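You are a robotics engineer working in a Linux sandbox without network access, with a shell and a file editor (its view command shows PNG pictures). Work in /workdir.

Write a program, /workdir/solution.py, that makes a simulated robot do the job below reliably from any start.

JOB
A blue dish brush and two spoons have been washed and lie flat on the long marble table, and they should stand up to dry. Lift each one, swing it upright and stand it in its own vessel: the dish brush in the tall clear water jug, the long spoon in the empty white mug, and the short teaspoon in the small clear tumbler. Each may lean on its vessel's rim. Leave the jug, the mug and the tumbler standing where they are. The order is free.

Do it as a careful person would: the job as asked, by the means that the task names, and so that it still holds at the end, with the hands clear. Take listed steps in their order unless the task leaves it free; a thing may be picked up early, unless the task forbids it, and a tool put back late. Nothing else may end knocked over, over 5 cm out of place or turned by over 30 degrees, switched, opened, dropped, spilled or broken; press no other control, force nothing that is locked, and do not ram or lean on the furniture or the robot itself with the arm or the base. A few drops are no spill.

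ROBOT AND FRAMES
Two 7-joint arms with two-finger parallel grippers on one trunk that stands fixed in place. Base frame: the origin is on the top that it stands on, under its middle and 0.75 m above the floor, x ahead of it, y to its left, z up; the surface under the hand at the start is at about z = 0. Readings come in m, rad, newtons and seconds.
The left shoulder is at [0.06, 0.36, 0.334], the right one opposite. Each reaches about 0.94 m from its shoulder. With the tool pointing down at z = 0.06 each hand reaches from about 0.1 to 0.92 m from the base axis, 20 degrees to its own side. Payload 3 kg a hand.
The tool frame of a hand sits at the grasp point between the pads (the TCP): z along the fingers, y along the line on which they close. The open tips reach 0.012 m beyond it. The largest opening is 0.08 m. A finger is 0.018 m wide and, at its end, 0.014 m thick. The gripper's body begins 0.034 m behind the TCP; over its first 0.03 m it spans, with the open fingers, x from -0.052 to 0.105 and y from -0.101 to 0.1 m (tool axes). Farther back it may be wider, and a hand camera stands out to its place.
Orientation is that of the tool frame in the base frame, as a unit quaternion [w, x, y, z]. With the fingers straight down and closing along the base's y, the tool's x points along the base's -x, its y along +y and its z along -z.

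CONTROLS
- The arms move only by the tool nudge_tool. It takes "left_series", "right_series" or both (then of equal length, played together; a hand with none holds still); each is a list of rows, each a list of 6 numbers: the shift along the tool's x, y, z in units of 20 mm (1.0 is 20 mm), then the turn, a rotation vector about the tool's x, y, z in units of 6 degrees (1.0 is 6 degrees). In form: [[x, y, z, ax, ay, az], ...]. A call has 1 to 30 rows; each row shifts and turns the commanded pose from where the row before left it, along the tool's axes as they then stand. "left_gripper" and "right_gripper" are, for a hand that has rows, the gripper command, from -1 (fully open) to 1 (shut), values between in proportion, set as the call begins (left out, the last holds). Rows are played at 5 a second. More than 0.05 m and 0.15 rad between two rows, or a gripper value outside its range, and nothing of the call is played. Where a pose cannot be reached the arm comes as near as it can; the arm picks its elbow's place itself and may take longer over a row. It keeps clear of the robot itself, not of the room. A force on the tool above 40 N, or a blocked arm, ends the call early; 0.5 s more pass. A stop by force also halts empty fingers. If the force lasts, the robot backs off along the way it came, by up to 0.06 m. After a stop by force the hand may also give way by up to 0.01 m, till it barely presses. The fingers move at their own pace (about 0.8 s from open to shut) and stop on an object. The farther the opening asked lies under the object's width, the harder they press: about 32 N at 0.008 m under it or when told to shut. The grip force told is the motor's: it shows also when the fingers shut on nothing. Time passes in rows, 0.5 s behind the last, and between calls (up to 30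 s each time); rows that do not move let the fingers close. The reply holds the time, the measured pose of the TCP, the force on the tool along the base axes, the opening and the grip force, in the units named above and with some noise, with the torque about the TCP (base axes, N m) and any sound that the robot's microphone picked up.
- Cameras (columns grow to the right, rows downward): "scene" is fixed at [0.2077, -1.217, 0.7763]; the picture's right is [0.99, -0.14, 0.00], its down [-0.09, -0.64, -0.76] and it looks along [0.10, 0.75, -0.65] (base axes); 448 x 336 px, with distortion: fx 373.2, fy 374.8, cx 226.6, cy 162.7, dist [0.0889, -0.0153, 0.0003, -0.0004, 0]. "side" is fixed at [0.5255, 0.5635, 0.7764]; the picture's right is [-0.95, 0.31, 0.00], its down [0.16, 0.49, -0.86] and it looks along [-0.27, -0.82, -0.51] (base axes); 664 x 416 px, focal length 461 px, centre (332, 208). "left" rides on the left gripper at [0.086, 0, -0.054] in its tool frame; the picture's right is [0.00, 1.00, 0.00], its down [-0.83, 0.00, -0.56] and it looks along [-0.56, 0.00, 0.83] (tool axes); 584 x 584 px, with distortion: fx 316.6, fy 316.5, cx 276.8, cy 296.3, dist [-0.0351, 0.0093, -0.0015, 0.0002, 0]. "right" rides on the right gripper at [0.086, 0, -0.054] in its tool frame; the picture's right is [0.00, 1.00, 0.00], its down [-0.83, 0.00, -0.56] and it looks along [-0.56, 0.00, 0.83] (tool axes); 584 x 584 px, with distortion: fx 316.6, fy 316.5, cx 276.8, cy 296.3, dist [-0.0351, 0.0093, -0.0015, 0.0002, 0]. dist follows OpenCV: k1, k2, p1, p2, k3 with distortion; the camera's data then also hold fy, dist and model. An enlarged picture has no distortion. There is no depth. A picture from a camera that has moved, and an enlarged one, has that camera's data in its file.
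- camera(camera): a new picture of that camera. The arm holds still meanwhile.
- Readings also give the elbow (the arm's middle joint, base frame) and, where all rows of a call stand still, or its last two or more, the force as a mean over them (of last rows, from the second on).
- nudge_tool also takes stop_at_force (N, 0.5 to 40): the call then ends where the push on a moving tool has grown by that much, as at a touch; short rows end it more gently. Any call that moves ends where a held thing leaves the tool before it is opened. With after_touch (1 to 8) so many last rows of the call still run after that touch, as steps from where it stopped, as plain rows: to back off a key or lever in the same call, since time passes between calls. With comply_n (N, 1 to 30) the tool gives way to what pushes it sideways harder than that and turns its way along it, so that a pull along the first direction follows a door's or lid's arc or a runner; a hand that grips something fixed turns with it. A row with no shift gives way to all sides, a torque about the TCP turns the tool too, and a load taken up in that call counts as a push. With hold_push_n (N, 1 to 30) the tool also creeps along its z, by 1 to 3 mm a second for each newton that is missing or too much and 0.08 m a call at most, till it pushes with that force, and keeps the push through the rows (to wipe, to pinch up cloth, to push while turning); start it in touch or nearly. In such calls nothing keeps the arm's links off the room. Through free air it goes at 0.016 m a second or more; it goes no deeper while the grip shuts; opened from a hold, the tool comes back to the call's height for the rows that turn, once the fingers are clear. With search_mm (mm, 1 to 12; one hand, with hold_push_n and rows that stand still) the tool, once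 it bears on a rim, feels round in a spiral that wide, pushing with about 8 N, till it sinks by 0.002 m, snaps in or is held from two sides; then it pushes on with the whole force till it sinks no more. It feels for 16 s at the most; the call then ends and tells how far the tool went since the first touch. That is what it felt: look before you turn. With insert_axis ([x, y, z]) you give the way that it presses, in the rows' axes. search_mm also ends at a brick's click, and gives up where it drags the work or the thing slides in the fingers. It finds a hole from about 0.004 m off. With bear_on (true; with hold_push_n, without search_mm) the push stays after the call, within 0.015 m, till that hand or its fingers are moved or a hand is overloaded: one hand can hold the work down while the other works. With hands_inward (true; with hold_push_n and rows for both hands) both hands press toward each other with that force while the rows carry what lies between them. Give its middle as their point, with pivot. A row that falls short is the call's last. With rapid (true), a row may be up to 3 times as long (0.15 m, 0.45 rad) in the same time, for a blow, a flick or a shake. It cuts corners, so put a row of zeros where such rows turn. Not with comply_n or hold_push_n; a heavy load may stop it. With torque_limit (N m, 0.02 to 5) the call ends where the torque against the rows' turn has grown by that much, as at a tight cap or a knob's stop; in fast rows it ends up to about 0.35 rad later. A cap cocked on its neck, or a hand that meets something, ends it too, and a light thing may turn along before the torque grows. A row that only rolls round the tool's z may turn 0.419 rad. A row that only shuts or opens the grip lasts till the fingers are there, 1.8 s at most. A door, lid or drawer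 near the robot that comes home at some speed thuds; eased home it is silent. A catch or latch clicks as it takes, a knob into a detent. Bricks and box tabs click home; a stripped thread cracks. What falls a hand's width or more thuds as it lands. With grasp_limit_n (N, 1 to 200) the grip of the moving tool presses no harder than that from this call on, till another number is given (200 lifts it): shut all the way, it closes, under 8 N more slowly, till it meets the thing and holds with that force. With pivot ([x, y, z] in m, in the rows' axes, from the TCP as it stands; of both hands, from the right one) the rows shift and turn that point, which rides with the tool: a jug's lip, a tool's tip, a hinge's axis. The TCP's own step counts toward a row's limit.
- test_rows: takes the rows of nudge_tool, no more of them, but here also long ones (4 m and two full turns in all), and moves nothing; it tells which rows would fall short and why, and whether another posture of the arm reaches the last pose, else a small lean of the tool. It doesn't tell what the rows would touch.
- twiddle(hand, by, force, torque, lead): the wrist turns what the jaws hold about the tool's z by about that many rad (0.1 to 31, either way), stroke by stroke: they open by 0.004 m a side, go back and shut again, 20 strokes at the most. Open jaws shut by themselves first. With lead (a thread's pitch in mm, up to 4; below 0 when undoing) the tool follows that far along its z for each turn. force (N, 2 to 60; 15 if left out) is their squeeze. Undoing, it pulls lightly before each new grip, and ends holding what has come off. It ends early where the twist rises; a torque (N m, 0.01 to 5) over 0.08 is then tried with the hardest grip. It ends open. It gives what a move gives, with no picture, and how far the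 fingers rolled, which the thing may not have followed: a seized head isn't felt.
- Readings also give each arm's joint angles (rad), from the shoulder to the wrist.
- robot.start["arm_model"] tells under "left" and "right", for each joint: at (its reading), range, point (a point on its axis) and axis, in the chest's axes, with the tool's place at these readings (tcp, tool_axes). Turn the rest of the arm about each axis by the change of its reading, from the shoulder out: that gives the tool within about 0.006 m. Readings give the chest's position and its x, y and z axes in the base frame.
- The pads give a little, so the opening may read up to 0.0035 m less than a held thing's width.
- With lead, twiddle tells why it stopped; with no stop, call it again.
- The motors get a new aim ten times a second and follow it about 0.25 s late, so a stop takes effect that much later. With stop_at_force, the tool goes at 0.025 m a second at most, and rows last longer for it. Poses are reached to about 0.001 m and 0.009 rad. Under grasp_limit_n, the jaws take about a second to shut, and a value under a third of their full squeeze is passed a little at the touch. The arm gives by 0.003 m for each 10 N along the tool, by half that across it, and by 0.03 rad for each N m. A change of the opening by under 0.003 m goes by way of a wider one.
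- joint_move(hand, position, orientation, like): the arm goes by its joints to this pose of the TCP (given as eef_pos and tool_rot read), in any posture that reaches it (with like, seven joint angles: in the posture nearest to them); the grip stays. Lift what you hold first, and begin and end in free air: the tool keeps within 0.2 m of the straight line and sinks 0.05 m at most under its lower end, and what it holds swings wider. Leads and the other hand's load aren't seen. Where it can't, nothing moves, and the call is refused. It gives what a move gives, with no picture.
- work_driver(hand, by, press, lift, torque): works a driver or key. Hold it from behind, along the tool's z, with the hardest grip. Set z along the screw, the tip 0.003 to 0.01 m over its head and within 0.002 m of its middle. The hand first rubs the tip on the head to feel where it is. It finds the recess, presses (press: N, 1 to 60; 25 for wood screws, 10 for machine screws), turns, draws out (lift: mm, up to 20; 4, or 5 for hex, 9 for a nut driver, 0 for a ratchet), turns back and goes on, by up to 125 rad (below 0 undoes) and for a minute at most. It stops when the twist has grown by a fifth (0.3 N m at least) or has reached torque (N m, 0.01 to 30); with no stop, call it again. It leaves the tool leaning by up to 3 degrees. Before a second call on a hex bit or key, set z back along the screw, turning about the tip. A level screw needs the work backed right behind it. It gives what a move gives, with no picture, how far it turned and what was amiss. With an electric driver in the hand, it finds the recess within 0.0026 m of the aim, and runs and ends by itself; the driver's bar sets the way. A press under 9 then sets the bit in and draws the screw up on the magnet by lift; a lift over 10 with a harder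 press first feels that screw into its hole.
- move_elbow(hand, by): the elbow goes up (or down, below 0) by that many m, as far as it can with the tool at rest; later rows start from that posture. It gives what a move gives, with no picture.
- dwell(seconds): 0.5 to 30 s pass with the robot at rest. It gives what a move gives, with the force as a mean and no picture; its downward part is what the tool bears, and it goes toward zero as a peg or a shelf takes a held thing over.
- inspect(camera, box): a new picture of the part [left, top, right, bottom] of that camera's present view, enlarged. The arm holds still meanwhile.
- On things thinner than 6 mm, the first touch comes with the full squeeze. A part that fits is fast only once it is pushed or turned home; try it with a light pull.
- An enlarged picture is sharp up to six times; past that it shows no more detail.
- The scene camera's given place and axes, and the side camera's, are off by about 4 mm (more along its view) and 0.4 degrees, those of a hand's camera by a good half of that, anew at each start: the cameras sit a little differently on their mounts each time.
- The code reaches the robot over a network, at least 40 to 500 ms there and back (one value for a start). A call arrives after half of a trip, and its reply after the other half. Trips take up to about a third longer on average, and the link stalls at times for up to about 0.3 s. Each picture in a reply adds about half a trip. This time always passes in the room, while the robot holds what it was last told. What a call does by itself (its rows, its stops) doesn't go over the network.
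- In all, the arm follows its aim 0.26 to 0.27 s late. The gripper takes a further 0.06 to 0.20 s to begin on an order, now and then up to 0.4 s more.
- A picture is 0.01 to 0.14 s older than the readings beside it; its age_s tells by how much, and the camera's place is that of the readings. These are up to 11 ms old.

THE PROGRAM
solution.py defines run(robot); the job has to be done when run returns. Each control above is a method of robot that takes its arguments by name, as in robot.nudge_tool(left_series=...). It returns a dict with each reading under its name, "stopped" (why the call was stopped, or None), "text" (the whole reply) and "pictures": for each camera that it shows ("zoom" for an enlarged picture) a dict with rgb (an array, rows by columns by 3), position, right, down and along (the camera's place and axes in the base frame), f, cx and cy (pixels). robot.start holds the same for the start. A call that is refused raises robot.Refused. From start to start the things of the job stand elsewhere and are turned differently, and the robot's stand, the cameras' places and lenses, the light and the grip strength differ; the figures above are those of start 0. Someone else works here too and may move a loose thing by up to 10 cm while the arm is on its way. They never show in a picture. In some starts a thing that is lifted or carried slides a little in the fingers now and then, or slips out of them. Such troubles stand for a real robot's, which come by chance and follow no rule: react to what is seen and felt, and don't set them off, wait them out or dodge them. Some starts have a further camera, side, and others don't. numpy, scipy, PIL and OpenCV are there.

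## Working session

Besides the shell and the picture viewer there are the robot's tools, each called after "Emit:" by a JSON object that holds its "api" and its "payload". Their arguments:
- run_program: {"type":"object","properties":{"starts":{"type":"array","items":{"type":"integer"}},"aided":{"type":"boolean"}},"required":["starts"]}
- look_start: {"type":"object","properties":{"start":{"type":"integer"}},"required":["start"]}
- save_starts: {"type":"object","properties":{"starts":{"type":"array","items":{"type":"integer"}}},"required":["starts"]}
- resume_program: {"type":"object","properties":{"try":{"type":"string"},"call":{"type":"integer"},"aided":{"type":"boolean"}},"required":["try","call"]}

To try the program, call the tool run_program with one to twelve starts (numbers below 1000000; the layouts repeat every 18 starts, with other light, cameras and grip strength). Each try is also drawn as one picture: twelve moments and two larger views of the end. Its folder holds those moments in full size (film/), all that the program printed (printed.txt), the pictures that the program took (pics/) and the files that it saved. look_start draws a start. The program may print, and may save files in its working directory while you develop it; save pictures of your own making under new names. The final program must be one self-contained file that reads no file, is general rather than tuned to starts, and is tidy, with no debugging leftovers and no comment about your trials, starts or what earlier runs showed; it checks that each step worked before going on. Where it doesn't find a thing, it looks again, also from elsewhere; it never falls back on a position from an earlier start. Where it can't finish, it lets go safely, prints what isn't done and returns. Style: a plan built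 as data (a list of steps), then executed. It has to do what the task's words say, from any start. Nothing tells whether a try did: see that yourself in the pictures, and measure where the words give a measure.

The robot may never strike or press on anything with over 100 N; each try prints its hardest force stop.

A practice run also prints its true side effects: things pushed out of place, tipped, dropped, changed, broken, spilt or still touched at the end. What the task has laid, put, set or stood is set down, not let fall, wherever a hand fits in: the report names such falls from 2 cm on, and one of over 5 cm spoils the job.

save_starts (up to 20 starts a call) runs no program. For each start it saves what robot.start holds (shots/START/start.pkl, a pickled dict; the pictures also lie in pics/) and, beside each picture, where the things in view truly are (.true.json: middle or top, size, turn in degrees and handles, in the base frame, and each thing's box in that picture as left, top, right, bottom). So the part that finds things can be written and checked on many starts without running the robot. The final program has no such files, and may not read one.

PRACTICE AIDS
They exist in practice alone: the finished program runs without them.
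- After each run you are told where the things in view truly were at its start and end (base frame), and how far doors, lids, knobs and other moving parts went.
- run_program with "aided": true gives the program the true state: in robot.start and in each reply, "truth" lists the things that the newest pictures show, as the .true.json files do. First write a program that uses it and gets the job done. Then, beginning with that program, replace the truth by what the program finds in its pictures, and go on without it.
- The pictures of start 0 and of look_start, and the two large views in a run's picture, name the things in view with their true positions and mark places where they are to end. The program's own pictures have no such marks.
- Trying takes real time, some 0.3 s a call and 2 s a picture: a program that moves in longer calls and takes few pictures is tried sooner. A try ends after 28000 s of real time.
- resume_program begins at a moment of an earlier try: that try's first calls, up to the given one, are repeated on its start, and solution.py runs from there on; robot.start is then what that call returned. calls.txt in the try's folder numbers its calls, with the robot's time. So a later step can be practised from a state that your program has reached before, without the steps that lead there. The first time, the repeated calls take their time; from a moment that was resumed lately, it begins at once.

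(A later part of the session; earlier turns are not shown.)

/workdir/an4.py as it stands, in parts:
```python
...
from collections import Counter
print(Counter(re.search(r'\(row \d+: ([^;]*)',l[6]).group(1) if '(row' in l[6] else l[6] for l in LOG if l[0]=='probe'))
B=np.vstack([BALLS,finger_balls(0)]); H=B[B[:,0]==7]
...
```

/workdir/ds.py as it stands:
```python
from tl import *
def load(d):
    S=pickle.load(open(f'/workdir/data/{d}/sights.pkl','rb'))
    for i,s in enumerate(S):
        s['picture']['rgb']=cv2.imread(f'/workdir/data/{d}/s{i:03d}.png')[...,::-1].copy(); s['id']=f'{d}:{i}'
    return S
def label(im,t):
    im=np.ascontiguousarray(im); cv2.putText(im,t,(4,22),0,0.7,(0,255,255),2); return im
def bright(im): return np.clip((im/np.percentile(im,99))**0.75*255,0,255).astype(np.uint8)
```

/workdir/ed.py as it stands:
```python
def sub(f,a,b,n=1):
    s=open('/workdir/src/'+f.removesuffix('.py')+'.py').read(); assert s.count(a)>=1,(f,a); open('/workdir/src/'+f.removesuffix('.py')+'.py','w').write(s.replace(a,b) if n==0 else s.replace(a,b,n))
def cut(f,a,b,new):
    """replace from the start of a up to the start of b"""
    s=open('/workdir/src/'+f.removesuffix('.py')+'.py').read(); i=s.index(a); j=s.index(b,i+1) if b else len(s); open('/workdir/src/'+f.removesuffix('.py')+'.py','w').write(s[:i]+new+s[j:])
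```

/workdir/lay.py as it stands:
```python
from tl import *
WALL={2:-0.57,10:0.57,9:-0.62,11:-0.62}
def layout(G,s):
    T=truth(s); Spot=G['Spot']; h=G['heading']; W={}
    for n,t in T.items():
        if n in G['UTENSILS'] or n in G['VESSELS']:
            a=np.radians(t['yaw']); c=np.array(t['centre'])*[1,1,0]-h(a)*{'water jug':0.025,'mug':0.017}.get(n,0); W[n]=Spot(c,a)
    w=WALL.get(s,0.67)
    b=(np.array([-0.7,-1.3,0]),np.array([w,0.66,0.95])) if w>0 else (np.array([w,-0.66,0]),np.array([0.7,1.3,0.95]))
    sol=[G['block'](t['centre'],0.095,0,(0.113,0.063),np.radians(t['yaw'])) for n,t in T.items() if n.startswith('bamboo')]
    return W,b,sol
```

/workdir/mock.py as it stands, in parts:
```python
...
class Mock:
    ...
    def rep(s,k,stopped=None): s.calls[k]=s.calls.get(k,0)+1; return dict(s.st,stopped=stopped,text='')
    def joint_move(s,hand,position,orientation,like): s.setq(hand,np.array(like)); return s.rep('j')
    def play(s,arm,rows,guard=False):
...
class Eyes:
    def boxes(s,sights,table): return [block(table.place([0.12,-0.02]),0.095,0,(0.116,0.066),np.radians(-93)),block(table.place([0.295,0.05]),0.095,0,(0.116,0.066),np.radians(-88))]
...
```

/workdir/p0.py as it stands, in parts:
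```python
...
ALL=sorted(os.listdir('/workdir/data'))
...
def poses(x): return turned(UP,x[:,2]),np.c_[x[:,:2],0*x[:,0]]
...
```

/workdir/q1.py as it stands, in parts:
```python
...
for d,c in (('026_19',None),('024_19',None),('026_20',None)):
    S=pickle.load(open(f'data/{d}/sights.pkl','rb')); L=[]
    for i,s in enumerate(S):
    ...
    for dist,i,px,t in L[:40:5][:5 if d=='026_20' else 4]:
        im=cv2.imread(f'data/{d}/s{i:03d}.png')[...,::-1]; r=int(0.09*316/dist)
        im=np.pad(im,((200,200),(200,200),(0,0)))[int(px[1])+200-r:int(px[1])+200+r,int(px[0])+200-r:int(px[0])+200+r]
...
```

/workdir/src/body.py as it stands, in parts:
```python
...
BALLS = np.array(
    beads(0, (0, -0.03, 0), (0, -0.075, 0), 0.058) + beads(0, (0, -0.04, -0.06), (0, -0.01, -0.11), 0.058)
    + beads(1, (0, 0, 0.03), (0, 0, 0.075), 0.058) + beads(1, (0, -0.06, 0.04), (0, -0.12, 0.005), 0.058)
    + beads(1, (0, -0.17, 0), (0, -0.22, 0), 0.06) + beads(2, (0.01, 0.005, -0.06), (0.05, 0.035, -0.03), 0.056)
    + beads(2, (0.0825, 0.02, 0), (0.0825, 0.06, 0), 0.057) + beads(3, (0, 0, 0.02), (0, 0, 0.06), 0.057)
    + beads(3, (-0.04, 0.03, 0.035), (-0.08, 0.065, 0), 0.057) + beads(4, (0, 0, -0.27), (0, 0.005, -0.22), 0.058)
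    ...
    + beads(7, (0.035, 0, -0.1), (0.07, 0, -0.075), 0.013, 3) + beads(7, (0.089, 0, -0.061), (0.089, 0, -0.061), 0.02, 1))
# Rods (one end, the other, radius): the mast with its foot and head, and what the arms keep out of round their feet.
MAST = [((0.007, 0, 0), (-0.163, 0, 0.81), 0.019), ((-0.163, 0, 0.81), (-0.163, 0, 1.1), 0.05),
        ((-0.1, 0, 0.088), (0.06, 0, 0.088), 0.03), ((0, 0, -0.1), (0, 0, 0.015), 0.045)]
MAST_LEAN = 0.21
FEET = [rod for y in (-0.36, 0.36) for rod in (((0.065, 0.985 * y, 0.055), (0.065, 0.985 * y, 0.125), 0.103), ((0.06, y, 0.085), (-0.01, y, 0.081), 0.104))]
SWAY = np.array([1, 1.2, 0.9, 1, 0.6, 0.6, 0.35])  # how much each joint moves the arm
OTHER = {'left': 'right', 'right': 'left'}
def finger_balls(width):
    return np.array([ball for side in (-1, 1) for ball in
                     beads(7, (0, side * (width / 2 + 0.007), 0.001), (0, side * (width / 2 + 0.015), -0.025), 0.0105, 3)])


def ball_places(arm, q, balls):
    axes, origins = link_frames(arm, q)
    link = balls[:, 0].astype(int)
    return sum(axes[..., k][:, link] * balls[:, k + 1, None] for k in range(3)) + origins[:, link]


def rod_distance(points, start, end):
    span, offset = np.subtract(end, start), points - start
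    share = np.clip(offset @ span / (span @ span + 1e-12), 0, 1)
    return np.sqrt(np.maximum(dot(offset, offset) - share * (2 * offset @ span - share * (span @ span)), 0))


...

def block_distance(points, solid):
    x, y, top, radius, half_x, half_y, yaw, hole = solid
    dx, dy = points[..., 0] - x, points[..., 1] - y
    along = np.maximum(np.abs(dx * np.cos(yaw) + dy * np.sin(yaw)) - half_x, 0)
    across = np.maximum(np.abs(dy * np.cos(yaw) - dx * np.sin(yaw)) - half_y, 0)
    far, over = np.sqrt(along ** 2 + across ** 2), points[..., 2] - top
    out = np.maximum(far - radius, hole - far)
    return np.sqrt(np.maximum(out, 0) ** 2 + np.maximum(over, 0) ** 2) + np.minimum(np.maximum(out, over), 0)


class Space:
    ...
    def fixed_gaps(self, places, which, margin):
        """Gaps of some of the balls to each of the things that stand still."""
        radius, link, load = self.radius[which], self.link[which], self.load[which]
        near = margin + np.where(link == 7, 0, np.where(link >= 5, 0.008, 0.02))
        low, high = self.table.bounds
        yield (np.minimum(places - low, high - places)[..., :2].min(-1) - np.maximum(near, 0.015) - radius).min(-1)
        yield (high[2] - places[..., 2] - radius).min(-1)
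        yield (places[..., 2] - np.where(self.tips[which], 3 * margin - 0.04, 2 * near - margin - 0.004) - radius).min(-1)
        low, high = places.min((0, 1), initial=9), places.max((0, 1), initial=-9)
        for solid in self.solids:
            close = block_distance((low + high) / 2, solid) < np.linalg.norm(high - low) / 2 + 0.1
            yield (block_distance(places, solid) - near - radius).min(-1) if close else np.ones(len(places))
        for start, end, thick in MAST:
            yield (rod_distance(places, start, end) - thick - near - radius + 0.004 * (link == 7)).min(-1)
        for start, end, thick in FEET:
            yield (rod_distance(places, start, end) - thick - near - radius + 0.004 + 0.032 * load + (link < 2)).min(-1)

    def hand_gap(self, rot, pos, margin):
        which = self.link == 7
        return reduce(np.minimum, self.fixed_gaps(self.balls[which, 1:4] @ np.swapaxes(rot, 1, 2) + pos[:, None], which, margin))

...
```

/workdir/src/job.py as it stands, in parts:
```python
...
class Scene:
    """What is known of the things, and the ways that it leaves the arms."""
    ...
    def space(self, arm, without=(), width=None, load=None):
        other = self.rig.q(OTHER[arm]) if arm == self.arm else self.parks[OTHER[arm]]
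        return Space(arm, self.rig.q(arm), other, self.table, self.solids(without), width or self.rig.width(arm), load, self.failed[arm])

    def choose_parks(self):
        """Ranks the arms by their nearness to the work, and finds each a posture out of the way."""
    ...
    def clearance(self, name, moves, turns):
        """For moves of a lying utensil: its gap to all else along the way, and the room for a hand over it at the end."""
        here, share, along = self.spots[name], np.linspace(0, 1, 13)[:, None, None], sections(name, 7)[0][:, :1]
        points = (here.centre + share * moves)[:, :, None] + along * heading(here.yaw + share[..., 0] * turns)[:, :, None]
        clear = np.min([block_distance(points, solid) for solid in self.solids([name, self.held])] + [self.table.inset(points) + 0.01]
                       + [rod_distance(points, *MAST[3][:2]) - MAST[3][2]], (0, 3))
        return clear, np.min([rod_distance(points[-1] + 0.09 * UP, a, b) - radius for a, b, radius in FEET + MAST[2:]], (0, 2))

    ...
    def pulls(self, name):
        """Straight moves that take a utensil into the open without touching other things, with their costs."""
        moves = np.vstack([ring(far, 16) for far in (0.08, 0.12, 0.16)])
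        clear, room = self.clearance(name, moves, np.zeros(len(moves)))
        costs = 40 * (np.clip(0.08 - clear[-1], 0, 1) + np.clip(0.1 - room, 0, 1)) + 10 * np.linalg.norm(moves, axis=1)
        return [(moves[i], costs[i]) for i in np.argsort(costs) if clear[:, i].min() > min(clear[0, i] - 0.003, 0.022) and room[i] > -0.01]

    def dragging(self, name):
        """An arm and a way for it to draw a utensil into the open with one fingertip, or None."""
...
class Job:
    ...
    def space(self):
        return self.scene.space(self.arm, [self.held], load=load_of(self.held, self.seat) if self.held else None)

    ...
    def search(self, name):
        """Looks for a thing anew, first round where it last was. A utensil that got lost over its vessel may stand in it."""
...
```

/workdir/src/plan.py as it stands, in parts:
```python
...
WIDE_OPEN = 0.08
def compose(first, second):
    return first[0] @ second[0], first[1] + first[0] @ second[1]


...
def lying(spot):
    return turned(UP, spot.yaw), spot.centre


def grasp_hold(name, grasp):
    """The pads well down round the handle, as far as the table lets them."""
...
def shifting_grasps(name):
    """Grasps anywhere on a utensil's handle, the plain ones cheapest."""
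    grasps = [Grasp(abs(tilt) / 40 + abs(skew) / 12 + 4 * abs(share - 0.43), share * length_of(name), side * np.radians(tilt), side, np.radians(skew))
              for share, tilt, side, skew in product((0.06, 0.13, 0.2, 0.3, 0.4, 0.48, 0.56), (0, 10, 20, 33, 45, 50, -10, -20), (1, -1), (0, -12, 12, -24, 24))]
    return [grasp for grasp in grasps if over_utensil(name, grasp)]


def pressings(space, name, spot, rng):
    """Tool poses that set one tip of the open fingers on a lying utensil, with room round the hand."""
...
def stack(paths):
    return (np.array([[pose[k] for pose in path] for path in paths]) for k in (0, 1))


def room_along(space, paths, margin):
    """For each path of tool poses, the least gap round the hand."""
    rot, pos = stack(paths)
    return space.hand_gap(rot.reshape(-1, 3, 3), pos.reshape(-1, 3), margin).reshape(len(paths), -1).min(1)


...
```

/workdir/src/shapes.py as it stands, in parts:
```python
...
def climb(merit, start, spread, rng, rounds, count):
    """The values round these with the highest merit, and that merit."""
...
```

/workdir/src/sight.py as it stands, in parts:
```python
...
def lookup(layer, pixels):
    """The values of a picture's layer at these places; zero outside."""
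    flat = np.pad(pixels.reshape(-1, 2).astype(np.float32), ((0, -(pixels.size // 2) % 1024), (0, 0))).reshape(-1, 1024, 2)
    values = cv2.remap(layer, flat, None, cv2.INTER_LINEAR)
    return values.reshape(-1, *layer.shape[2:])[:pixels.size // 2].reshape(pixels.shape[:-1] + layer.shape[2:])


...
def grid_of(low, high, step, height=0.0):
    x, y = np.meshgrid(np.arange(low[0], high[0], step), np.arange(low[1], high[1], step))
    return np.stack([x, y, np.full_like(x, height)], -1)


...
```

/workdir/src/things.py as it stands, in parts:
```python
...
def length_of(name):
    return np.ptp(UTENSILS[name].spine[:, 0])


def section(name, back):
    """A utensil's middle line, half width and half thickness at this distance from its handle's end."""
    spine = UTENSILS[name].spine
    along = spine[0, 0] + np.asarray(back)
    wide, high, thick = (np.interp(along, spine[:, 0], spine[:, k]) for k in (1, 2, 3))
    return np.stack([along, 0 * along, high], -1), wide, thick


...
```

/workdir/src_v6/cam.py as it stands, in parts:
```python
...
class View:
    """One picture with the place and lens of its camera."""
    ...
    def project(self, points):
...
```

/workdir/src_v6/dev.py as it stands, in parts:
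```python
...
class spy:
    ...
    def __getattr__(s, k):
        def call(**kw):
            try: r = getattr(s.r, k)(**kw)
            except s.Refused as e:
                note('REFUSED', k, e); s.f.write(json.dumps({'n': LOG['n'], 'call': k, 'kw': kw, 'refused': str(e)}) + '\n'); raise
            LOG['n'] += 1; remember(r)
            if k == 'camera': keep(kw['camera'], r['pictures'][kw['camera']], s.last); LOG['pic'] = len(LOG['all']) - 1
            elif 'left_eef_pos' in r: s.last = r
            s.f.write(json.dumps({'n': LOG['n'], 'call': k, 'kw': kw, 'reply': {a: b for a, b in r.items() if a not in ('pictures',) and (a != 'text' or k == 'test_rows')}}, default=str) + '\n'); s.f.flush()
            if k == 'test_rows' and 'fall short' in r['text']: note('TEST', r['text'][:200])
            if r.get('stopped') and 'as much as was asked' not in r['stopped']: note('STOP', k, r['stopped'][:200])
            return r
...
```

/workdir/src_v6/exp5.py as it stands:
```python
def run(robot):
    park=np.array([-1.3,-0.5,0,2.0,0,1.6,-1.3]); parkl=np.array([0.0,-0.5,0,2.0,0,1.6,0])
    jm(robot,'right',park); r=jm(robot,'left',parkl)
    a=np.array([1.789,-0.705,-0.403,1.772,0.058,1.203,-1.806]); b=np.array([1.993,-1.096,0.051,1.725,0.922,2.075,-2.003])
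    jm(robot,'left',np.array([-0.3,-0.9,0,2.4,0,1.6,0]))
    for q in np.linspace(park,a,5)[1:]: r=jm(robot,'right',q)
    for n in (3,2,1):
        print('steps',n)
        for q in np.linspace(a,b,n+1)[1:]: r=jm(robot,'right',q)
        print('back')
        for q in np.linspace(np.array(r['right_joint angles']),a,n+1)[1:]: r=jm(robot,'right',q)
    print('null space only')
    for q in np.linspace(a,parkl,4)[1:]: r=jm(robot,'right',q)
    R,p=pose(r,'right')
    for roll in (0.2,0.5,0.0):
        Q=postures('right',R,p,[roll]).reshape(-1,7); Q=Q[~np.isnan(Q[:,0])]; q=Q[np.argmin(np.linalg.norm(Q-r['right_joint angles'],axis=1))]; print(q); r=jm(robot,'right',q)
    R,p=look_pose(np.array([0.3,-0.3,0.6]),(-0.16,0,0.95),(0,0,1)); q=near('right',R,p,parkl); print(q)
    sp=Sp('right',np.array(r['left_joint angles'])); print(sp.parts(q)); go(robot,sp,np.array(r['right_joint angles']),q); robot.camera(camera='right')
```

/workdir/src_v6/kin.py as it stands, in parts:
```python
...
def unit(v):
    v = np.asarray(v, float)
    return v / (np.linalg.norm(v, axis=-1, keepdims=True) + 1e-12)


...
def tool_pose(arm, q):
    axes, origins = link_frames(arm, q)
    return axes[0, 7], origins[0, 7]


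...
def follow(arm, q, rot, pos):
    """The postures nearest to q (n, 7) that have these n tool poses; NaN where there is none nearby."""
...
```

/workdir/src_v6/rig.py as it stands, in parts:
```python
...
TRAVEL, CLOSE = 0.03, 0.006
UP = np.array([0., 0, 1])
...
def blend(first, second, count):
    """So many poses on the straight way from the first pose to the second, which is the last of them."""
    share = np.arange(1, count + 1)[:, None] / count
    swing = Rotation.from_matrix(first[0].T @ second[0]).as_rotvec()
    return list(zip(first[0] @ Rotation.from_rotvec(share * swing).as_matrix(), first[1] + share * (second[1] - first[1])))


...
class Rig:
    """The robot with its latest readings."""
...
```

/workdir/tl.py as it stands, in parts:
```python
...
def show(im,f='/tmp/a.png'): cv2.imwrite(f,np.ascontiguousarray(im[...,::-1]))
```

```bash
cd /workdir; export OMP_NUM_THREADS=1; cat > q2.py <<'E'
from p0 import *
import re,json
def parts(R,p,w):
    B=np.vstack([BALLS[BALLS[:,0]==7],finger_balls(w)]); P=B[:,1:4]@R.T+p
    g=np.array([rod_distance(P,a,b)-r-B[:,4] for a,b,r in FEET]); k,i=np.unravel_index(g.argmin(),g.shape)
    return g.min(),k%2,B[i,1:4],P[i],g[0::2].min(),g[1::2].min()
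for l in open('runs/024_start19/log.jsonl'):
    e=json.loads(l)
    if e['n'] in(197,) and 'reply' in e:
        r=e['reply']; R=Rotation.from_quat(np.roll(r['left_tool_rot'],-1)).as_matrix(); print(R,r['left_eef_pos'],r['left_joint angles'],parts(R,np.array(r['left_eef_pos']),0.08))
D=sum((pickle.load(open(f'runs/025_start{k}/probes.pkl','rb')) for k in(0,1,12,16)),[])
print(len(D)); from collections import Counter
print(Counter(re.sub(r'[\d.]+','#',d['text'])[:110] if 'short' not in d['text'] else re.search(r'\(row \d+: ([^;]*)',d['text']).group(1) for d in D))
print([d['text'] for d in D if 'body' in d['text']][5])
E
python3 q2.py; ls an3*.py; grep -l probes an*.py p*.py e*.py
```

```text
[[-0.532 -0.251 -0.808]
 [-0.281  0.953 -0.112]
 [ 0.799  0.168 -0.578]] [0.1111, -0.2233, 0.026] [1.173, 0.792, 0.093, 1.833, 1.035, 1.084, 0.805] (np.float64(-0.0033797646373613845), np.int64(0), array([ 0.   , -0.047,  0.001]), array([ 0.122, -0.268,  0.018]), np.float64(-0.0033797646373613845), np.float64(0.011478178204132085))
2376
Counter({"the arm would meet the robot's body": 1474, 'every row is in reach': 673, 'the arm would meet the other arm': 88, 'joint 4 at its end (1 is at the shoulder)': 80, 'joint 2, 4 at its end (1 is at the shoulder)': 38, 'joint 1, 4 at its end (1 is at the shoulder)': 7, 'joint 4, 7 at its end (1 is at the shoulder)': 7, 'the arm is stretched': 5, 'joint 1, 7 at its end (1 is at the shoulder)': 2, 'joint 2 at its end (1 is at the shoulder)': 1, 'joint 4, 6 at its end (1 is at the shoulder)': 1})
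right hand would fall short: row 17, 18, 19, 20, 21, 22, 23, 24, 25, 26, 27 (row 17: the arm would meet the robot's body; short by 0.005 m and 0.0 rad; no clear posture reaches the last pose from here)
an30.py
an31.py
an32.py
an33.py
an34.py
an21.py
```

```bash
cd /workdir; export OMP_NUM_THREADS=1; cat > q3.py <<'E'
from p0 import *
import re,json
D=sum((pickle.load(open(f'runs/025_start{k}/probes.pkl','rb')) for k in(0,1,12,16)),[])
B0=BALLS[BALLS[:,0]==7]
def data():
    out=[]
    for d in D:
        m=re.search(r"\(row (\d+): the arm would meet the robot's body; short by ([\d.]+) m and ([\d.]+)",d['text'])
        if not m: continue
        k=int(m.group(1)); s=float(m.group(2))
        if k<3: continue
        pin=d['p']+d['d']*0.006*(k-1); pout=d['p']+d['d']*0.006*(k-2)
        q=d['q'][None]; R0,p0=tool_pose(d['arm'],d['q'])
        for R,p in blend((R0,p0),(d['R'],d['p']),6)+blend((d['R'],d['p']),(d['R'],pin),3): q=follow(d['arm'],q,R[None],p[None])
        if np.isnan(q).any(): continue
        B=np.vstack([BALLS[BALLS[:,0]>=2],finger_balls(d['w'])]); P=ball_places(d['arm'],q,B)[0]
        g=np.array([rod_distance(P,a,b)-r-B[:,4] for a,b,r in FEET]); kk,i=np.unravel_index(g.argmin(),g.shape)
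        gm=min((rod_distance(P,a,b)-r-B[:,4]).min() for a,b,r in MAST)
        if gm<0.03: continue
        out.append(dict(R=d['R'],pin=pin,pout=pout,s=s,w=d['w'],arm=d['arm'],g=g.min(),cap=kk%2,ball=B[i],P=P[i],foot=FEET[kk][0][1],armgap=g[:,B[:,0]<7].min(),rad=float(m.group(3))))
    return out
if __name__=='__main__':
    O=data(); pickle.dump(O,open('/tmp/O.pkl','wb')); print(len(O),np.percentile([o['s'] for o in O],[5,50,95]))
    from collections import defaultdict
    G=defaultdict(list)
    for o in O:
        b=o['ball']; key='link%d'%b[0] if b[0]<7 else 'finger' if b[4]==0.0105 else 'x%.3f z%.3f'%(b[1],b[3])+(' end' if abs(b[2])>0.06 else '')
        G[key,o['cap']].append((o['g']+o['s'],o['P'][2]))
    for k,v in sorted(G.items()):
        v=np.array(v); print(k,len(v),'gap at limit mm: %.1f sd %.1f'%(1000*v[:,0].mean(),1000*v[:,0].std()),'z %.2f'%v[:,1].mean())
E
python3 q3.py
```

```text
1223 [0.003 0.006 0.009]
('finger', np.int64(0)) 178 gap at limit mm: -0.4 sd 3.8 z 0.08
('finger', np.int64(1)) 407 gap at limit mm: -1.6 sd 6.1 z 0.09
('link4', np.int64(0)) 3 gap at limit mm: 12.7 sd 42.1 z 0.24
('link4', np.int64(1)) 1 gap at limit mm: -14.1 sd 0.0 z 0.17
('link5', np.int64(0)) 10 gap at limit mm: -5.7 sd 7.1 z 0.16
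('link5', np.int64(1)) 2 gap at limit mm: -7.0 sd 1.3 z 0.10
('link6', np.int64(0)) 17 gap at limit mm: -18.7 sd 6.1 z 0.15
('link6', np.int64(1)) 6 gap at limit mm: -5.8 sd 4.8 z 0.12
('x-0.035 z-0.070', np.int64(0)) 52 gap at limit mm: -2.3 sd 12.2 z 0.12
('x-0.035 z-0.070', np.int64(1)) 12 gap at limit mm: -3.5 sd 7.1 z 0.09
('x-0.035 z-0.100', np.int64(0)) 12 gap at limit mm: -11.7 sd 3.7 z 0.12
('x-0.035 z-0.100', np.int64(1)) 10 gap at limit mm: -11.0 sd 4.5 z 0.08
('x0.000 z-0.052 end', np.int64(0)) 134 gap at limit mm: -0.9 sd 10.8 z 0.13
('x0.000 z-0.052 end', np.int64(1)) 178 gap at limit mm: -4.2 sd 7.0 z 0.11
('x0.000 z-0.080 end', np.int64(0)) 12 gap at limit mm: -6.9 sd 3.9 z 0.11
('x0.000 z-0.080 end', np.int64(1)) 12 gap at limit mm: -3.5 sd 4.4 z 0.11
('x0.000 z-0.100 end', np.int64(0)) 7 gap at limit mm: -2.3 sd 4.6 z 0.09
('x0.000 z-0.100 end', np.int64(1)) 5 gap at limit mm: -0.5 sd 8.2 z 0.10
('x0.089 z-0.061', np.int64(0)) 51 gap at limit mm: -3.7 sd 14.6 z 0.13
('x0.089 z-0.061', np.int64(1)) 114 gap at limit mm: -8.8 sd 10.4 z 0.12
```

```bash
cd /workdir; export OMP_NUM_THREADS=1; cat > q4.py <<'E'
from p0 import *
from scipy.optimize import least_squares
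O=[o for o in pickle.load(open('/tmp/O.pkl','rb')) if o['ball'][0]==7 and o['armgap']>o['g']+0.012]
print(len(O))
R=np.array([o['R'] for o in O]); pin=np.array([o['pin'] for o in O]); s=np.array([o['s'] for o in O]); w=np.array([o['w'] for o in O]); fy=np.sign([o['foot'] for o in O])
pout=np.array([o['pout'] for o in O])
fing=np.array([o['ball'][4]==0.0105 for o in O])
def local(P): return (P-np.c_[0.06+0*fy,0.36*fy,0*fy][:,None])*np.c_[1+0*fy,fy,1+0*fy][:,None]
def fingerpts(w):
    A=np.array([(x,side,y,z) for x in(-.009,0,.009) for side in(-1,1) for y,z in((0,.012),(.007,.012),(.014,.012),(0,0),(.016,0),(.02,-.015),(.026,-.03))])
    return np.stack([np.tile(A[:,0],(len(w),1)),A[:,1]*(w[:,None]/2+A[:,2]),np.tile(A[:,3],(len(w),1))],-1)
F=local(fingerpts(w)@np.swapaxes(R,1,2)+((pin+pout)/2)[:,None])
if __name__=='__main__':
    d=np.minimum(rod_distance(F,np.array([0,0,.055]),np.array([0,0,.125])),rod_distance(F,np.array([0,0,.085]),np.array([-.07,0,.081]))); P=F[np.arange(len(F)),d.argmin(1)][fing]
    im=np.full((620,1300,3),255,np.uint8); S=2000
    for p in P:
        c=cv2.applyColorMap(np.uint8([[np.clip(p[2]/0.16,0,1)*255]]),cv2.COLORMAP_JET)[0,0][::-1].tolist()
        cv2.circle(im,(int(420+p[0]*S),int(310-p[1]*S)),3,c,-1)
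        if p[0]>0: cv2.circle(im,(int(700+np.hypot(p[0],p[1])*S),int(560-p[2]*S)),3,cv2.applyColorMap(np.uint8([[(np.arctan2(p[1],p[0])/np.pi+.5)*255]]),cv2.COLORMAP_JET)[0,0][::-1].tolist(),-1)
        elif p[0]<-0.07: cv2.circle(im,(int(1000+np.hypot(p[0]+.07,p[1])*S),int(560-p[2]*S)),3,(255,0,0),-1)
        else: cv2.circle(im,(int(1000+abs(p[1])*S),int(560-p[2]*S)),3,(0,0,255),-1)
    cv2.circle(im,(420,310),200,(0,0,0)); cv2.circle(im,(280,310),200,(0,0,0))
    for x in(700,1000):
        for r in(0,.08,.1,.12): cv2.line(im,(int(x+r*S),100),(int(x+r*S),560),(150,150,150))
    for z in(0,.05,.1,.15): cv2.line(im,(700,int(560-z*S)),(1300,int(560-z*S)),(150,150,150))
    show(im)
E
python3 q4.py
```

```text
1139
```

View /tmp/a.png

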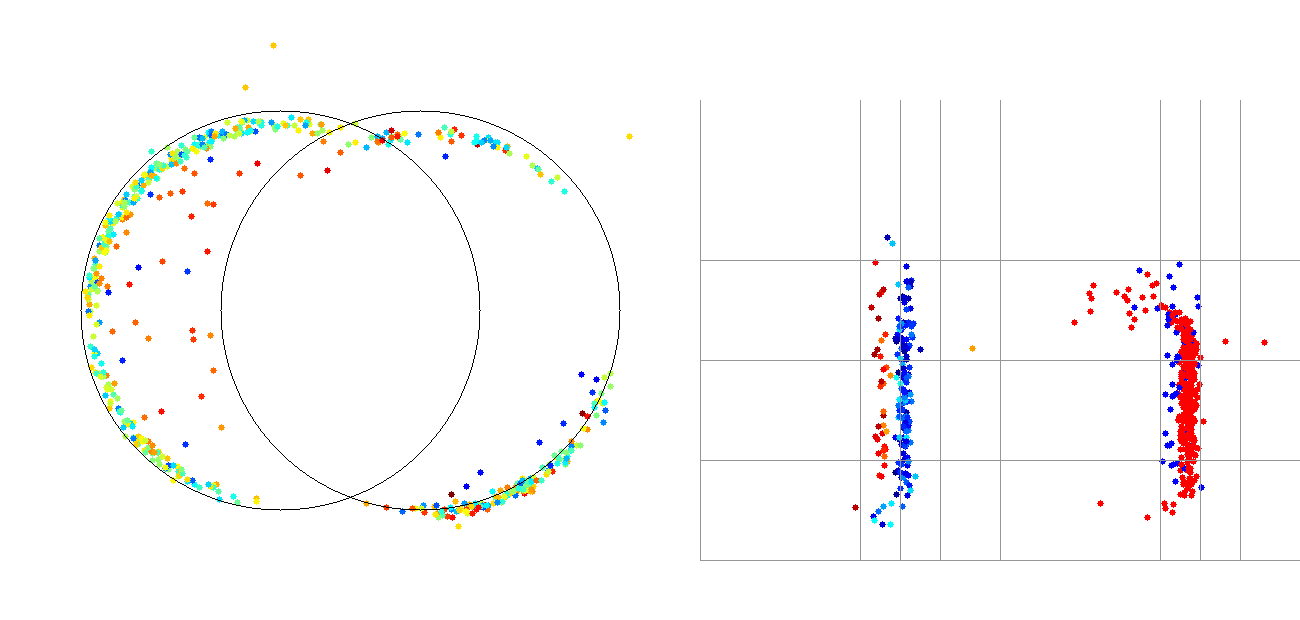

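```bash
cd /workdir; export OMP_NUM_THREADS=1; cat > q5.py <<'E'
from q4 import *
def cyl(P,cx,cy,r,zb,zt):
    out=np.hypot(P[...,0]-cx,P[...,1]-cy)-r; ov=np.maximum(zb-P[...,2],P[...,2]-zt)
    return np.hypot(np.maximum(out,0),np.maximum(ov,0))+np.minimum(np.maximum(out,ov),0)
def sdf(P,x): return np.minimum(cyl(P,*x[0:5]),cyl(P,*x[5:10]))-x[10]
B0=BALLS[BALLS[:,0]==7]
def at(pts,p): return local(pts@np.swapaxes(R,1,2)+p[:,None])
mid=(pin+pout)/2
def res_f(x): return sdf(F,x).min(1)[fing]
x0=np.array([.003,-.007,.07,.04,.19,-.07,0,.07,.04,.11,.025])
r=least_squares(lambda x:np.r_[res_f(x),0.02*(x-x0)],x0,loss='soft_l1',f_scale=0.002); x=r.x
np.set_printoptions(precision=4); print(x); e=res_f(x); print('fingers',e.std(),np.percentile(e,[2,10,50,90,98]))
P=F[np.arange(len(F)),sdf(F,x).argmin(1)][fing]; lo=P[:,2]<0.04; print('low',lo.sum(),np.c_[P[lo],e[lo]][np.argsort(P[lo,2])][:25].round(3).tolist())
# with balls
FB=np.array([finger_balls(a)[:,1:4] for a in w]); allb=np.concatenate([at(B0[None,:,1:4].repeat(len(w),0),mid),at(FB,mid)],1); rad=np.r_[B0[:,4],[0.0105]*6]; BB=np.vstack([B0,finger_balls(0)])
g=sdf(allb,x)-rad; k=g.argmin(1); gm=g.min(1)
for i in np.unique(k):
    if (k==i).sum()>3: print(BB[i,1:],(k==i).sum(),'%.1f sd %.1f  max %.1f'%(1000*np.median(gm[k==i]),1000*gm[k==i].std(),1000*gm[k==i].max()))
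pickle.dump(x,open('/tmp/x.pkl','wb'))
E
python3 q5.py
```

```text
1139
[ 0.005  -0.0064  0.087   0.0364  0.19   -0.0706 -0.0016  0.0866  0.0358  0.111   0.0075]
fingers 0.003225427637985602 [-0.0036 -0.0025  0.      0.0025  0.0038]
low 47 [[0.092, -0.043, 0.026, 0.006], [-0.156, -0.015, 0.026, 0.002], [0.09, -0.033, 0.028, 0.001], [-0.135, 0.058, 0.028, 0.0], [-0.116, 0.019, 0.028, -0.0], [-0.157, 0.019, 0.029, -0.0], [-0.103, -0.078, 0.029, -0.001], [0.084, -0.048, 0.03, -0.001], [-0.096, 0.085, 0.03, -0.001], [0.024, -0.098, 0.03, 0.001], [0.005, 0.085, 0.031, -0.0], [0.073, -0.073, 0.032, 0.002], [0.039, -0.089, 0.032, -0.003], [0.032, -0.094, 0.032, -0.001], [0.032, -0.099, 0.032, 0.002], [-0.126, -0.078, 0.032, 0.001], [-0.161, 0.014, 0.032, -0.001], [-0.163, 0.013, 0.032, 0.0], [-0.082, 0.089, 0.033, -0.001], [-0.144, 0.058, 0.033, 0.001], [0.008, -0.098, 0.033, -0.002], [-0.141, 0.061, 0.033, 0.001], [0.034, 0.083, 0.033, 0.0], [0.073, -0.067, 0.033, -0.003], [-0.119, 0.078, 0.034, -0.0]]
[ 0.    -0.082 -0.052  0.022] 93 0.2 sd 11.3  max 67.9
[ 0.     -0.0615 -0.052   0.022 ] 4 -0.8 sd 1.8  max 1.9
[ 0.      0.0615 -0.052   0.022 ] 5 1.4 sd 2.5  max 3.0
[ 0.     0.082 -0.052  0.022] 213 0.3 sd 9.4  max 49.5
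[ 0.     0.075 -0.08   0.028] 14 -0.5 sd 3.5  max 6.7
[ 0.     0.068 -0.1    0.03 ] 9 2.0 sd 4.5  max 8.4
[-0.035 -0.015 -0.07   0.022] 29 -2.4 sd 11.0  max 45.9
[-0.035  0.015 -0.07   0.022] 27 1.2 sd 10.0  max 45.6
[-0.035 -0.015 -0.1    0.022] 6 -6.0 sd 1.4  max -4.9
[ 0.089  0.    -0.061  0.02 ] 153 -3.8 sd 9.9  max 58.8
[ 0.     -0.007   0.001   0.0105] 252 3.7 sd 3.3  max 42.6
[0.     0.007  0.001  0.0105] 326 3.5 sd 2.3  max 13.4
```

```bash
cd /workdir; export OMP_NUM_THREADS=1; cat >> q5.py <<'E'
print('---- top')
Pk=allb[np.arange(len(k)),k]
hi=(Pk[:,2]>0.13)&(Pk[:,0]>-0.02)
for z0 in(.13,.14,.15,.16,.17,.18,.2):
    m=hi&(Pk[:,2]>=z0)&(Pk[:,2]<z0+(.01 if z0<.18 else .02 if z0<.2 else 1)); 
    if m.any(): print(z0,m.sum(),np.round(1000*np.percentile(gm[m],[10,50,90])))
m=gm>0.012
print('outliers',m.sum()); 
for i in np.flatnonzero(m)[:14]: print(O[i]['arm'],fy[i],BB[k[i],1:4],Pk[i].round(3),round(gm[i],3),O[i]['rad'],O[i]['s'],round(O[i]['armgap'],3))
c=(BB[k,1]==0.089)&~m; print('camera by side'); 
n=np.array([R[i].T@(unit((Pk[i]-[.005*(Pk[i,0]>-.035)-.07*(Pk[i,0]<=-.035),0,Pk[i,2]]))*[-1,-fy[i],0]) for i in range(len(k))])
for nm,sel in (('+z',n[:,2]>.5),('-z',n[:,2]<-.3),('+x',n[:,0]>.9),('y',abs(n[:,1])>.5)):
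    if (c&sel).any(): print(nm,(c&sel).sum(),np.round(1000*np.percentile(gm[c&sel],[10,50,90])))
c=(abs(BB[k,2])==0.082)&~m; print('body end')
for nm,sel in (('+z',n[:,2]>.5),('x',abs(n[:,0])>.6),('y',abs(n[:,1])>.9)):
    if (c&sel).any(): print(nm,(c&sel).sum(),np.round(1000*np.percentile(gm[c&sel],[10,50,90])))
E
python3 q5.py | sed -n '/---- top/,$p'
```

```text
---- top
0.13 29 [-3.  1.  7.]
0.14 36 [-5. -0.  6.]
0.15 28 [-7. -2.  3.]
0.16 16 [-11.  -5.   2.]
0.17 17 [-23.  -6.  42.]
0.18 30 [-24. -11.   6.]
0.2 5 [-17. -10.  -2.]
outliers 27
right -1.0 [ 0.     0.082 -0.052] [ 0.073 -0.132  0.14 ] 0.027 0.0 0.006 0.052
right -1.0 [ 0.     0.082 -0.052] [ 0.001 -0.154  0.103] 0.031 0.0 0.007 0.049
right -1.0 [ 0.     0.082 -0.052] [ 0.005 -0.172  0.124] 0.05 0.0 0.003 0.068
right -1.0 [ 0.     0.082 -0.052] [-0.019 -0.141  0.085] 0.021 0.0 0.005 0.027
right -1.0 [ 0.089  0.    -0.061] [0.114 0.128 0.131] 0.059 0.0 0.008 0.085
right -1.0 [ 0.089  0.    -0.061] [-0.078  0.082  0.22 ] 0.019 0.0 0.005 0.083
right -1.0 [ 0.     0.082 -0.052] [ 0.103 -0.095  0.189] 0.016 0.0 0.007 0.062
right -1.0 [ 0.     0.082 -0.052] [ 0.132 -0.09   0.155] 0.035 0.0 0.005 0.06
right -1.0 [ 0.     0.082 -0.052] [ 0.063 -0.122  0.115] 0.012 0.0 0.006 0.037
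right -1.0 [ 0.     0.082 -0.052] [ 0.009 -0.151  0.122] 0.028 0.0 0.005 0.052
right -1.0 [0.    0.007 0.001] [ 0.019 -0.124  0.107] 0.013 0.0 0.006 0.072
right -1.0 [ 0.089  0.    -0.061] [-0.064  0.153  0.153] 0.053 0.0 0.005 0.091
right -1.0 [ 0.    -0.082 -0.052] [-0.126  0.119  0.17 ] 0.045 0.0 0.007 0.104
right -1.0 [ 0.089  0.    -0.061] [-0.036  0.144  0.143] 0.042 0.0 0.007 0.088
camera by side
+z 106 [-11.  -5.   2.]
-z 2 [2. 2. 2.]
+x 4 [-10.  -7.  -4.]
y 52 [-6. -3.  3.]
body end
+z 154 [-5.  0.  4.]
x 77 [-2.  1.  4.]
y 36 [-4. -1.  2.]
```

```bash
cd /workdir; export OMP_NUM_THREADS=1; rm -rf src_v7; cp -r src src_v7; grep -n "FEET" src/{body,rig,things,plan,room,sight,shapes,eyes,job}.py | cut -c1-200; python3 - <<'E'
from ed import *
sub('body',"# Rods (one end, the other, radius): the mast with its foot and head, and what the arms keep out of round their feet.","# Rods (one end, the other, radius): the mast with its foot and head.")
cut('body',"FEET = [rod","SWAY","""# The drums that make up an arm's foot: x, y on either side, radius, bottom and top.
FOOT = np.array([(0.065, 0.3536, 0.087, 0.036, 0.17), (-0.0106, 0.3584, 0.087, 0.036, 0.111)])
""")
sub('body',"""    out = np.maximum(far - radius, hole - far)
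    return np.sqrt(np.maximum(out, 0) ** 2 + np.maximum(over, 0) ** 2) + np.minimum(np.maximum(out, over), 0)
""","""    return edge_distance(np.maximum(far - radius, hole - far), over)


def foot_distance(points):
    x, y, z = np.moveaxis(points, -1, 0)
    return np.min([edge_distance(np.hypot(x - middle, np.abs(y) - side) - radius, np.maximum(bottom - z, z - top))
                   for middle, side, radius, bottom, top in FOOT], 0)
""")
sub('body',"def block_distance(points, solid):","""def edge_distance(out, over):
    \"\"\"From a solid, for points that are so far out of its side and beyond its end; below zero inside.\"\"\"
    return np.sqrt(np.maximum(out, 0) ** 2 + np.maximum(over, 0) ** 2) + np.minimum(np.maximum(out, over), 0)


def block_distance(points, solid):""")
sub('body',"""        for start, end, thick in FEET:
            yield (rod_distance(places, start, end) - thick - near - radius + 0.004 + 0.032 * load + (link < 2)).min(-1)
""","""        yield (foot_distance(places) - near - radius - np.where(self.tips[which], 0.005, 0.002) + (link < 2)).min(-1)
""")
sub('body',"radius, link, load = self.radius[which], self.link[which], self.load[which]","radius, link = self.radius[which], self.link[which]")
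sub('job',"""        return clear, np.min([rod_distance(points[-1] + 0.09 * UP, a, b) - radius for a, b, radius in FEET + MAST[2:]], (0, 2))""",
"""        hand = points[-1] + 0.09 * UP
        return clear, np.min([foot_distance(hand) - 0.015, *(rod_distance(hand, a, b) - radius for a, b, radius in MAST[2:])], (0, 2))""")
E
cat > q6.py <<'E'
from mock import *
for k in (1,2,6,9):
    r=Mock(k); rig=Rig(r); sc=Scene(rig); sc.table=r.table; sc.clutter=Eyes.boxes(0,0,r.table); sc.spots=dict(r.W); sc.choose_parks()
    name='teaspoon'; sp=sc.space(sc.arms[0],[name],WIDE_OPEN)
    P=pressings(sp,name,sc.spots[name],rig.rng)
    print(k,len(P),[round(sp.hand_gap(p[0][None],p[1][None],CLOSE)[0],4) for p in P[:60:10]], P[0][0][:,2] if P else '')
    sp=sc.space(sc.arms[0],[name],0.032); gs=shifting_grasps(name)
    g=room_along(sp,[[compose(lying(sc.spots[name]),grasp_hold(name,x))] for x in gs],CLOSE); print('  pinch best',g.max(),gs[g.argmax()],(g>0).sum())
    t=time.time(); d=sc.dragging(name); print('  drag',d and (d[1],d[0].cost,d[0].poses[3][1],d[0].poses[-2][1]-d[0].poses[3][1]),time.time()-t,len(sc.pulls(name)))
E
python3 q6.py
```

```text
src/body.py:29:FEET = [rod for y in (-0.36, 0.36) for rod in (((0.065, 0.985 * y, 0.055), (0.065, 0.985 * y, 0.125), 0.103), ((0.06, y, 0.085), (-0.01, y, 0.081), 0.104))]
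src/body.py:97:        for start, end, thick in FEET:
src/job.py:97:        return clear, np.min([rod_distance(points[-1] + 0.09 * UP, a, b) - radius for a, b, radius in FEET + MAST[2:]], (0, 2))
1 0 [] 
  pinch best -0.025441790857035955 Grasp(cost=2.73, back=np.float64(0.0083916), tilt=np.float64(0.8726646259971648), side=1, skew=np.float64(0.0)) 0
  drag None 3.8472535610198975 9
2 0 [] 
  pinch best -0.01677754154647276 Grasp(cost=3.7700000000000005, back=np.float64(0.07832160000000002), tilt=np.float64(-0.8726646259971648), side=-1, skew=np.float64(0.4188790204786391)) 0
  drag None 4.327132940292358 5
6 100 [np.float64(0.0191), np.float64(0.017), np.float64(0.0252), np.float64(0.0279), np.float64(0.0164), np.float64(0.0174)] [-0.269  0.072 -0.961]
  pinch best 0.026227127562534903 Grasp(cost=4.305, back=np.float64(0.0083916), tilt=np.float64(0.5759586531581288), side=1, skew=np.float64(0.4188790204786391)) 133
  drag ('right', np.float64(3.614802223159872), array([-0.034, -0.554,  0.024]), array([ 0.061, -0.148,  0.   ])) 3.6610350608825684 10
9 100 [np.float64(0.0149), np.float64(0.0143), np.float64(0.0143), np.float64(0.0121), np.float64(0.0116), np.float64(0.0109)] [-0.492 -0.652 -0.576]
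  pinch best -0.01640414906722275 Grasp(cost=3.7700000000000005, back=np.float64(0.07832160000000002), tilt=np.float64(-0.8726646259971648), side=-1, skew=np.float64(0.4188790204786391)) 0
  drag ('left', np.float64(4.231207730879719), array([0.007, 0.49 , 0.039]), array([-0.111,  0.046,  0.   ])) 4.828862428665161 23
```

```bash
cd /workdir; export OMP_NUM_THREADS=1; cat > q7.py <<'E'
from mock import *
np.set_printoptions(precision=4)
for k,shares in ((1,(0.02,0.04,0.06,0.1)),(2,(0.78,0.84,0.9,0.95,0.98)),(9,(0.84,))):
    r=Mock(k); rig=Rig(r); sc=Scene(rig); sc.table=r.table; sc.clutter=Eyes.boxes(0,0,r.table); sc.spots=dict(r.W); sc.choose_parks()
    name='teaspoon'; spot=sc.spots[name]
    for w in (0.08,0.0):
      sp=sc.space(sc.arms[0],[name],w+1e-6)
      if k==1 and w:
        R=np.array([[-0.532,-0.251,-0.808],[-0.281,0.953,-0.112],[0.799,0.168,-0.578]]); p=np.array([0.1111,-0.2233,0.026])
        wh=sp.link==7; P=sp.balls[wh,1:4]@R.T+p; g=foot_distance(P)-sp.radius[wh]; print('worked:',sp.hand_gap(R[None],p[None],CLOSE),np.sort(g)[:4],sp.balls[wh][np.argsort(g)[:4],1:4].tolist())
      for share in shares:
        def poses(v):
            rot=Rotation.from_rotvec(v).as_matrix()
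            corners=np.array([(x,side*(w/2+y),0.012) for x in(-.009,.009) for side in(-1,1) for y in(0,.014)])@np.swapaxes(rot,1,2)
            lowest=corners[np.arange(len(rot)),corners[...,2].argmin(1)]
            pt,wide,thick=section(name,share*length_of(name)); hollow=(wide>2*thick)&(pt[0]>0)
            return rot,spot.centre+lying(spot)[0]@(pt+thick*(not hollow)*UP)-lowest
        def merit(v):
            rot,pos=poses(v); return sp.hand_gap(rot,pos,CLOSE)-np.maximum(rot[:,2,2]+0.35,0)
        V=Rotation.random(20000,rig.rng).as_rotvec(); m=merit(V); out=[]
        for i in np.argsort(-m)[:6]:
            v,b=climb(merit,V[i],np.full(3,0.1),rig.rng,10,120); out.append((b,v))
        b,v=max(out,key=lambda o:o[0]); rot,pos=poses(v[None]); print(k,w,share,'%.4f'%b,'z',rot[0][:,2].round(2),'x',rot[0][:,0].round(2),'y',rot[0][:,1].round(2),np.round([o[0] for o in out],3))
E
python3 q7.py
```

```text
worked: [0.0023] [0.0133 0.0138 0.0142 0.015 ] [[0.0, -0.051000500000000004, -0.012], [0.0, -0.0470005, 0.001], [0.0, -0.082, -0.052], [0.089, 0.0, -0.061]]
1 0.08 0.02 0.0052 z [-0.19 -0.79 -0.58] x [-0.15 -0.57  0.81] y [-0.97  0.24 -0.  ] [0.005 0.005 0.005 0.005 0.005 0.005]
1 0.08 0.04 0.0041 z [-0.21 -0.79 -0.58] x [-0.15 -0.56  0.82] y [-0.97  0.26 -0.  ] [0.004 0.004 0.004 0.004 0.004 0.004]
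1 0.08 0.06 0.0029 z [-0.25 -0.79 -0.55] x [-0.2  -0.52  0.83] y [-0.95  0.32 -0.03] [0.003 0.003 0.    0.    0.    0.   ]
1 0.08 0.1 0.0011 z [-0.26 -0.82 -0.51] x [-0.26 -0.44  0.86] y [-0.93  0.35 -0.1 ] [ 0.001  0.001  0.001  0.001 -0.001 -0.001]
1 0.0 0.02 -0.0006 z [-0.84 -0.13 -0.53] x [-0.52 -0.1   0.85] y [-0.17  0.99  0.02] [-0.001 -0.001 -0.001 -0.001 -0.001 -0.001]
1 0.0 0.04 -0.0013 z [-0.84 -0.17 -0.52] x [-0.51 -0.12  0.85] y [-0.21  0.98  0.01] [-0.001 -0.001 -0.004 -0.004 -0.004 -0.005]
1 0.0 0.06 -0.0020 z [-0.82 -0.24 -0.51] x [-0.49 -0.15  0.86] y [-0.28  0.96  0.01] [-0.002 -0.004 -0.002 -0.002 -0.004 -0.002]
1 0.0 0.1 -0.0033 z [-0.76 -0.41 -0.5 ] x [-0.44 -0.24  0.87] y [-0.48  0.88  0.  ] [-0.003 -0.003 -0.005 -0.006 -0.004 -0.003]
2 0.08 0.78 -0.0034 z [ 0.27 -0.9  -0.35] x [ 0.44 -0.21  0.87] y [-0.85 -0.39  0.34] [-0.004 -0.004 -0.004 -0.003 -0.003 -0.004]
2 0.08 0.84 0.0010 z [ 0.27 -0.89 -0.36] x [ 0.5  -0.19  0.85] y [-0.83 -0.4   0.39] [0.001 0.001 0.001 0.    0.001 0.001]
2 0.08 0.9 0.0053 z [ 0.72 -0.05 -0.69] x [ 0.69 -0.05  0.72] y [-0.07 -1.   -0.  ] [0.005 0.005 0.005 0.002 0.003 0.005]
2 0.08 0.95 0.0073 z [ 0.55  0.06 -0.84] x [-0.84  0.04 -0.54] y [-0.    1.    0.07] [0.007 0.007 0.007 0.007 0.007 0.007]
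2 0.08 0.98 0.0097 z [ 0.34 -0.78 -0.52] x [ 0.74 -0.12  0.67] y [-0.59 -0.61  0.53] [0.01  0.008 0.01  0.01  0.008 0.009]
2 0.0 0.78 -0.0048 z [ 0.56 -0.71 -0.44] x [ 0.49 -0.14  0.86] y [-0.67 -0.69  0.27] [-0.005 -0.006 -0.005 -0.005 -0.005 -0.005]
2 0.0 0.84 -0.0025 z [ 0.54 -0.7  -0.47] x [ 0.54 -0.13  0.83] y [-0.64 -0.7   0.31] [-0.005 -0.004 -0.003 -0.005 -0.005 -0.004]
2 0.0 0.9 0.0005 z [ 0.08 -0.86 -0.5 ] x [ 0.22 -0.47  0.85] y [-0.97 -0.18  0.16] [-0.     0.     0.    -0.002 -0.    -0.   ]
2 0.0 0.95 0.0041 z [ 0.27 -0.6  -0.75] x [-0.79  0.3  -0.53] y [ 0.55  0.74 -0.4 ] [0.004 0.004 0.004 0.002 0.003 0.004]
2 0.0 0.98 0.0069 z [ 0.25 -0.61 -0.75] x [-0.8   0.3  -0.51] y [ 0.54  0.73 -0.42] [0.007 0.007 0.007 0.007 0.007 0.006]
9 0.08 0.84 0.0170 z [-0.41 -0.62 -0.67] x [-0.37 -0.56  0.74] y [-0.83  0.55  0.  ] [0.017 0.017 0.017 0.017 0.017 0.016]
9 0.0 0.84 0.0115 z [ 0.64 -0.46 -0.62] x [ 0.5  -0.36  0.79] y [-0.59 -0.81 -0.  ] [0.011 0.009 0.011 0.011 0.009 0.009]
```

```bash
cd /workdir; export OMP_NUM_THREADS=1; cat > q8.py <<'E'
from p0 import *
S_=2400
ims=[]
for z in (0.0,0.012):
  acc=[]
  for d in ALL:
    if d[:3]<'026': continue
    S=pickle.load(open(f'data/{d}/sights.pkl','rb'))
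    for i,s in enumerate(S):
        if s['camera'] not in OTHER: continue
        eye=np.array(s['picture']['position'])
        for fy in(-1,1):
            rel=(eye-[0.06,0.36*fy,0]); 
            if np.hypot(rel[0]+.03,rel[1])>0.26 or eye[2]<0.22 or eye[2]>0.5: continue
            s['picture']['rgb']=cv2.imread(f'data/{d}/s{i:03d}.png')[...,::-1].copy(); v=View(s['picture'])
            G=grid_of((-0.18,0),(0.09,0.125),1/S_,z); side=np.sign(rel[1]); C=G*[1,side,1]+[0.06,0.36*fy,0]
            px=v.project(C); ok=(px>5).all(-1)&(px[...,0]<578)&(px[...,1]<400)
            if ok.mean()<0.5: continue
            g=np.log(lookup(v.rgb.astype(np.float32),px).mean(-1)+6); e=np.hypot(cv2.Sobel(g,-1,1,0),cv2.Sobel(g,-1,0,1))
            acc.append(np.where(ok,e,np.nan).astype(np.float16))
  print(len(acc)); m=np.nanmedian(np.array(acc[:150],np.float32),0); im=np.uint8(255-np.clip(np.nan_to_num(m)/np.nanpercentile(m,99)*255,0,255))[::-1]
  im=cv2.cvtColor(np.ascontiguousarray(im),cv2.COLOR_GRAY2RGB); im=cv2.resize(im,None,fx=1.8,fy=1.8); K=S_*1.8
  P=lambda x,y:(int((x+.18)*K),int(im.shape[0]-y*K))
  for x in np.arange(-.16,.09,.02):
    cv2.putText(im,'%.2f'%x,(P(x,0)[0]-15,12),0,.4,(0,0,255))
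    for y in np.arange(0,.125,.02): cv2.circle(im,P(x,y),2,(0,0,255),-1)
  cv2.polylines(im,[np.array([P(*p) for p in((-0.154,0),(-0.154, 0.06), (-0.09, 0.095), (0.045, 0.095), (0.072, 0.05),(0.072,0))])],False,(255,0,0))
  ims.append(im)
show(np.vstack(ims))
E
python3 q8.py 2>&1 | tail -3
```

```text
206
201
```

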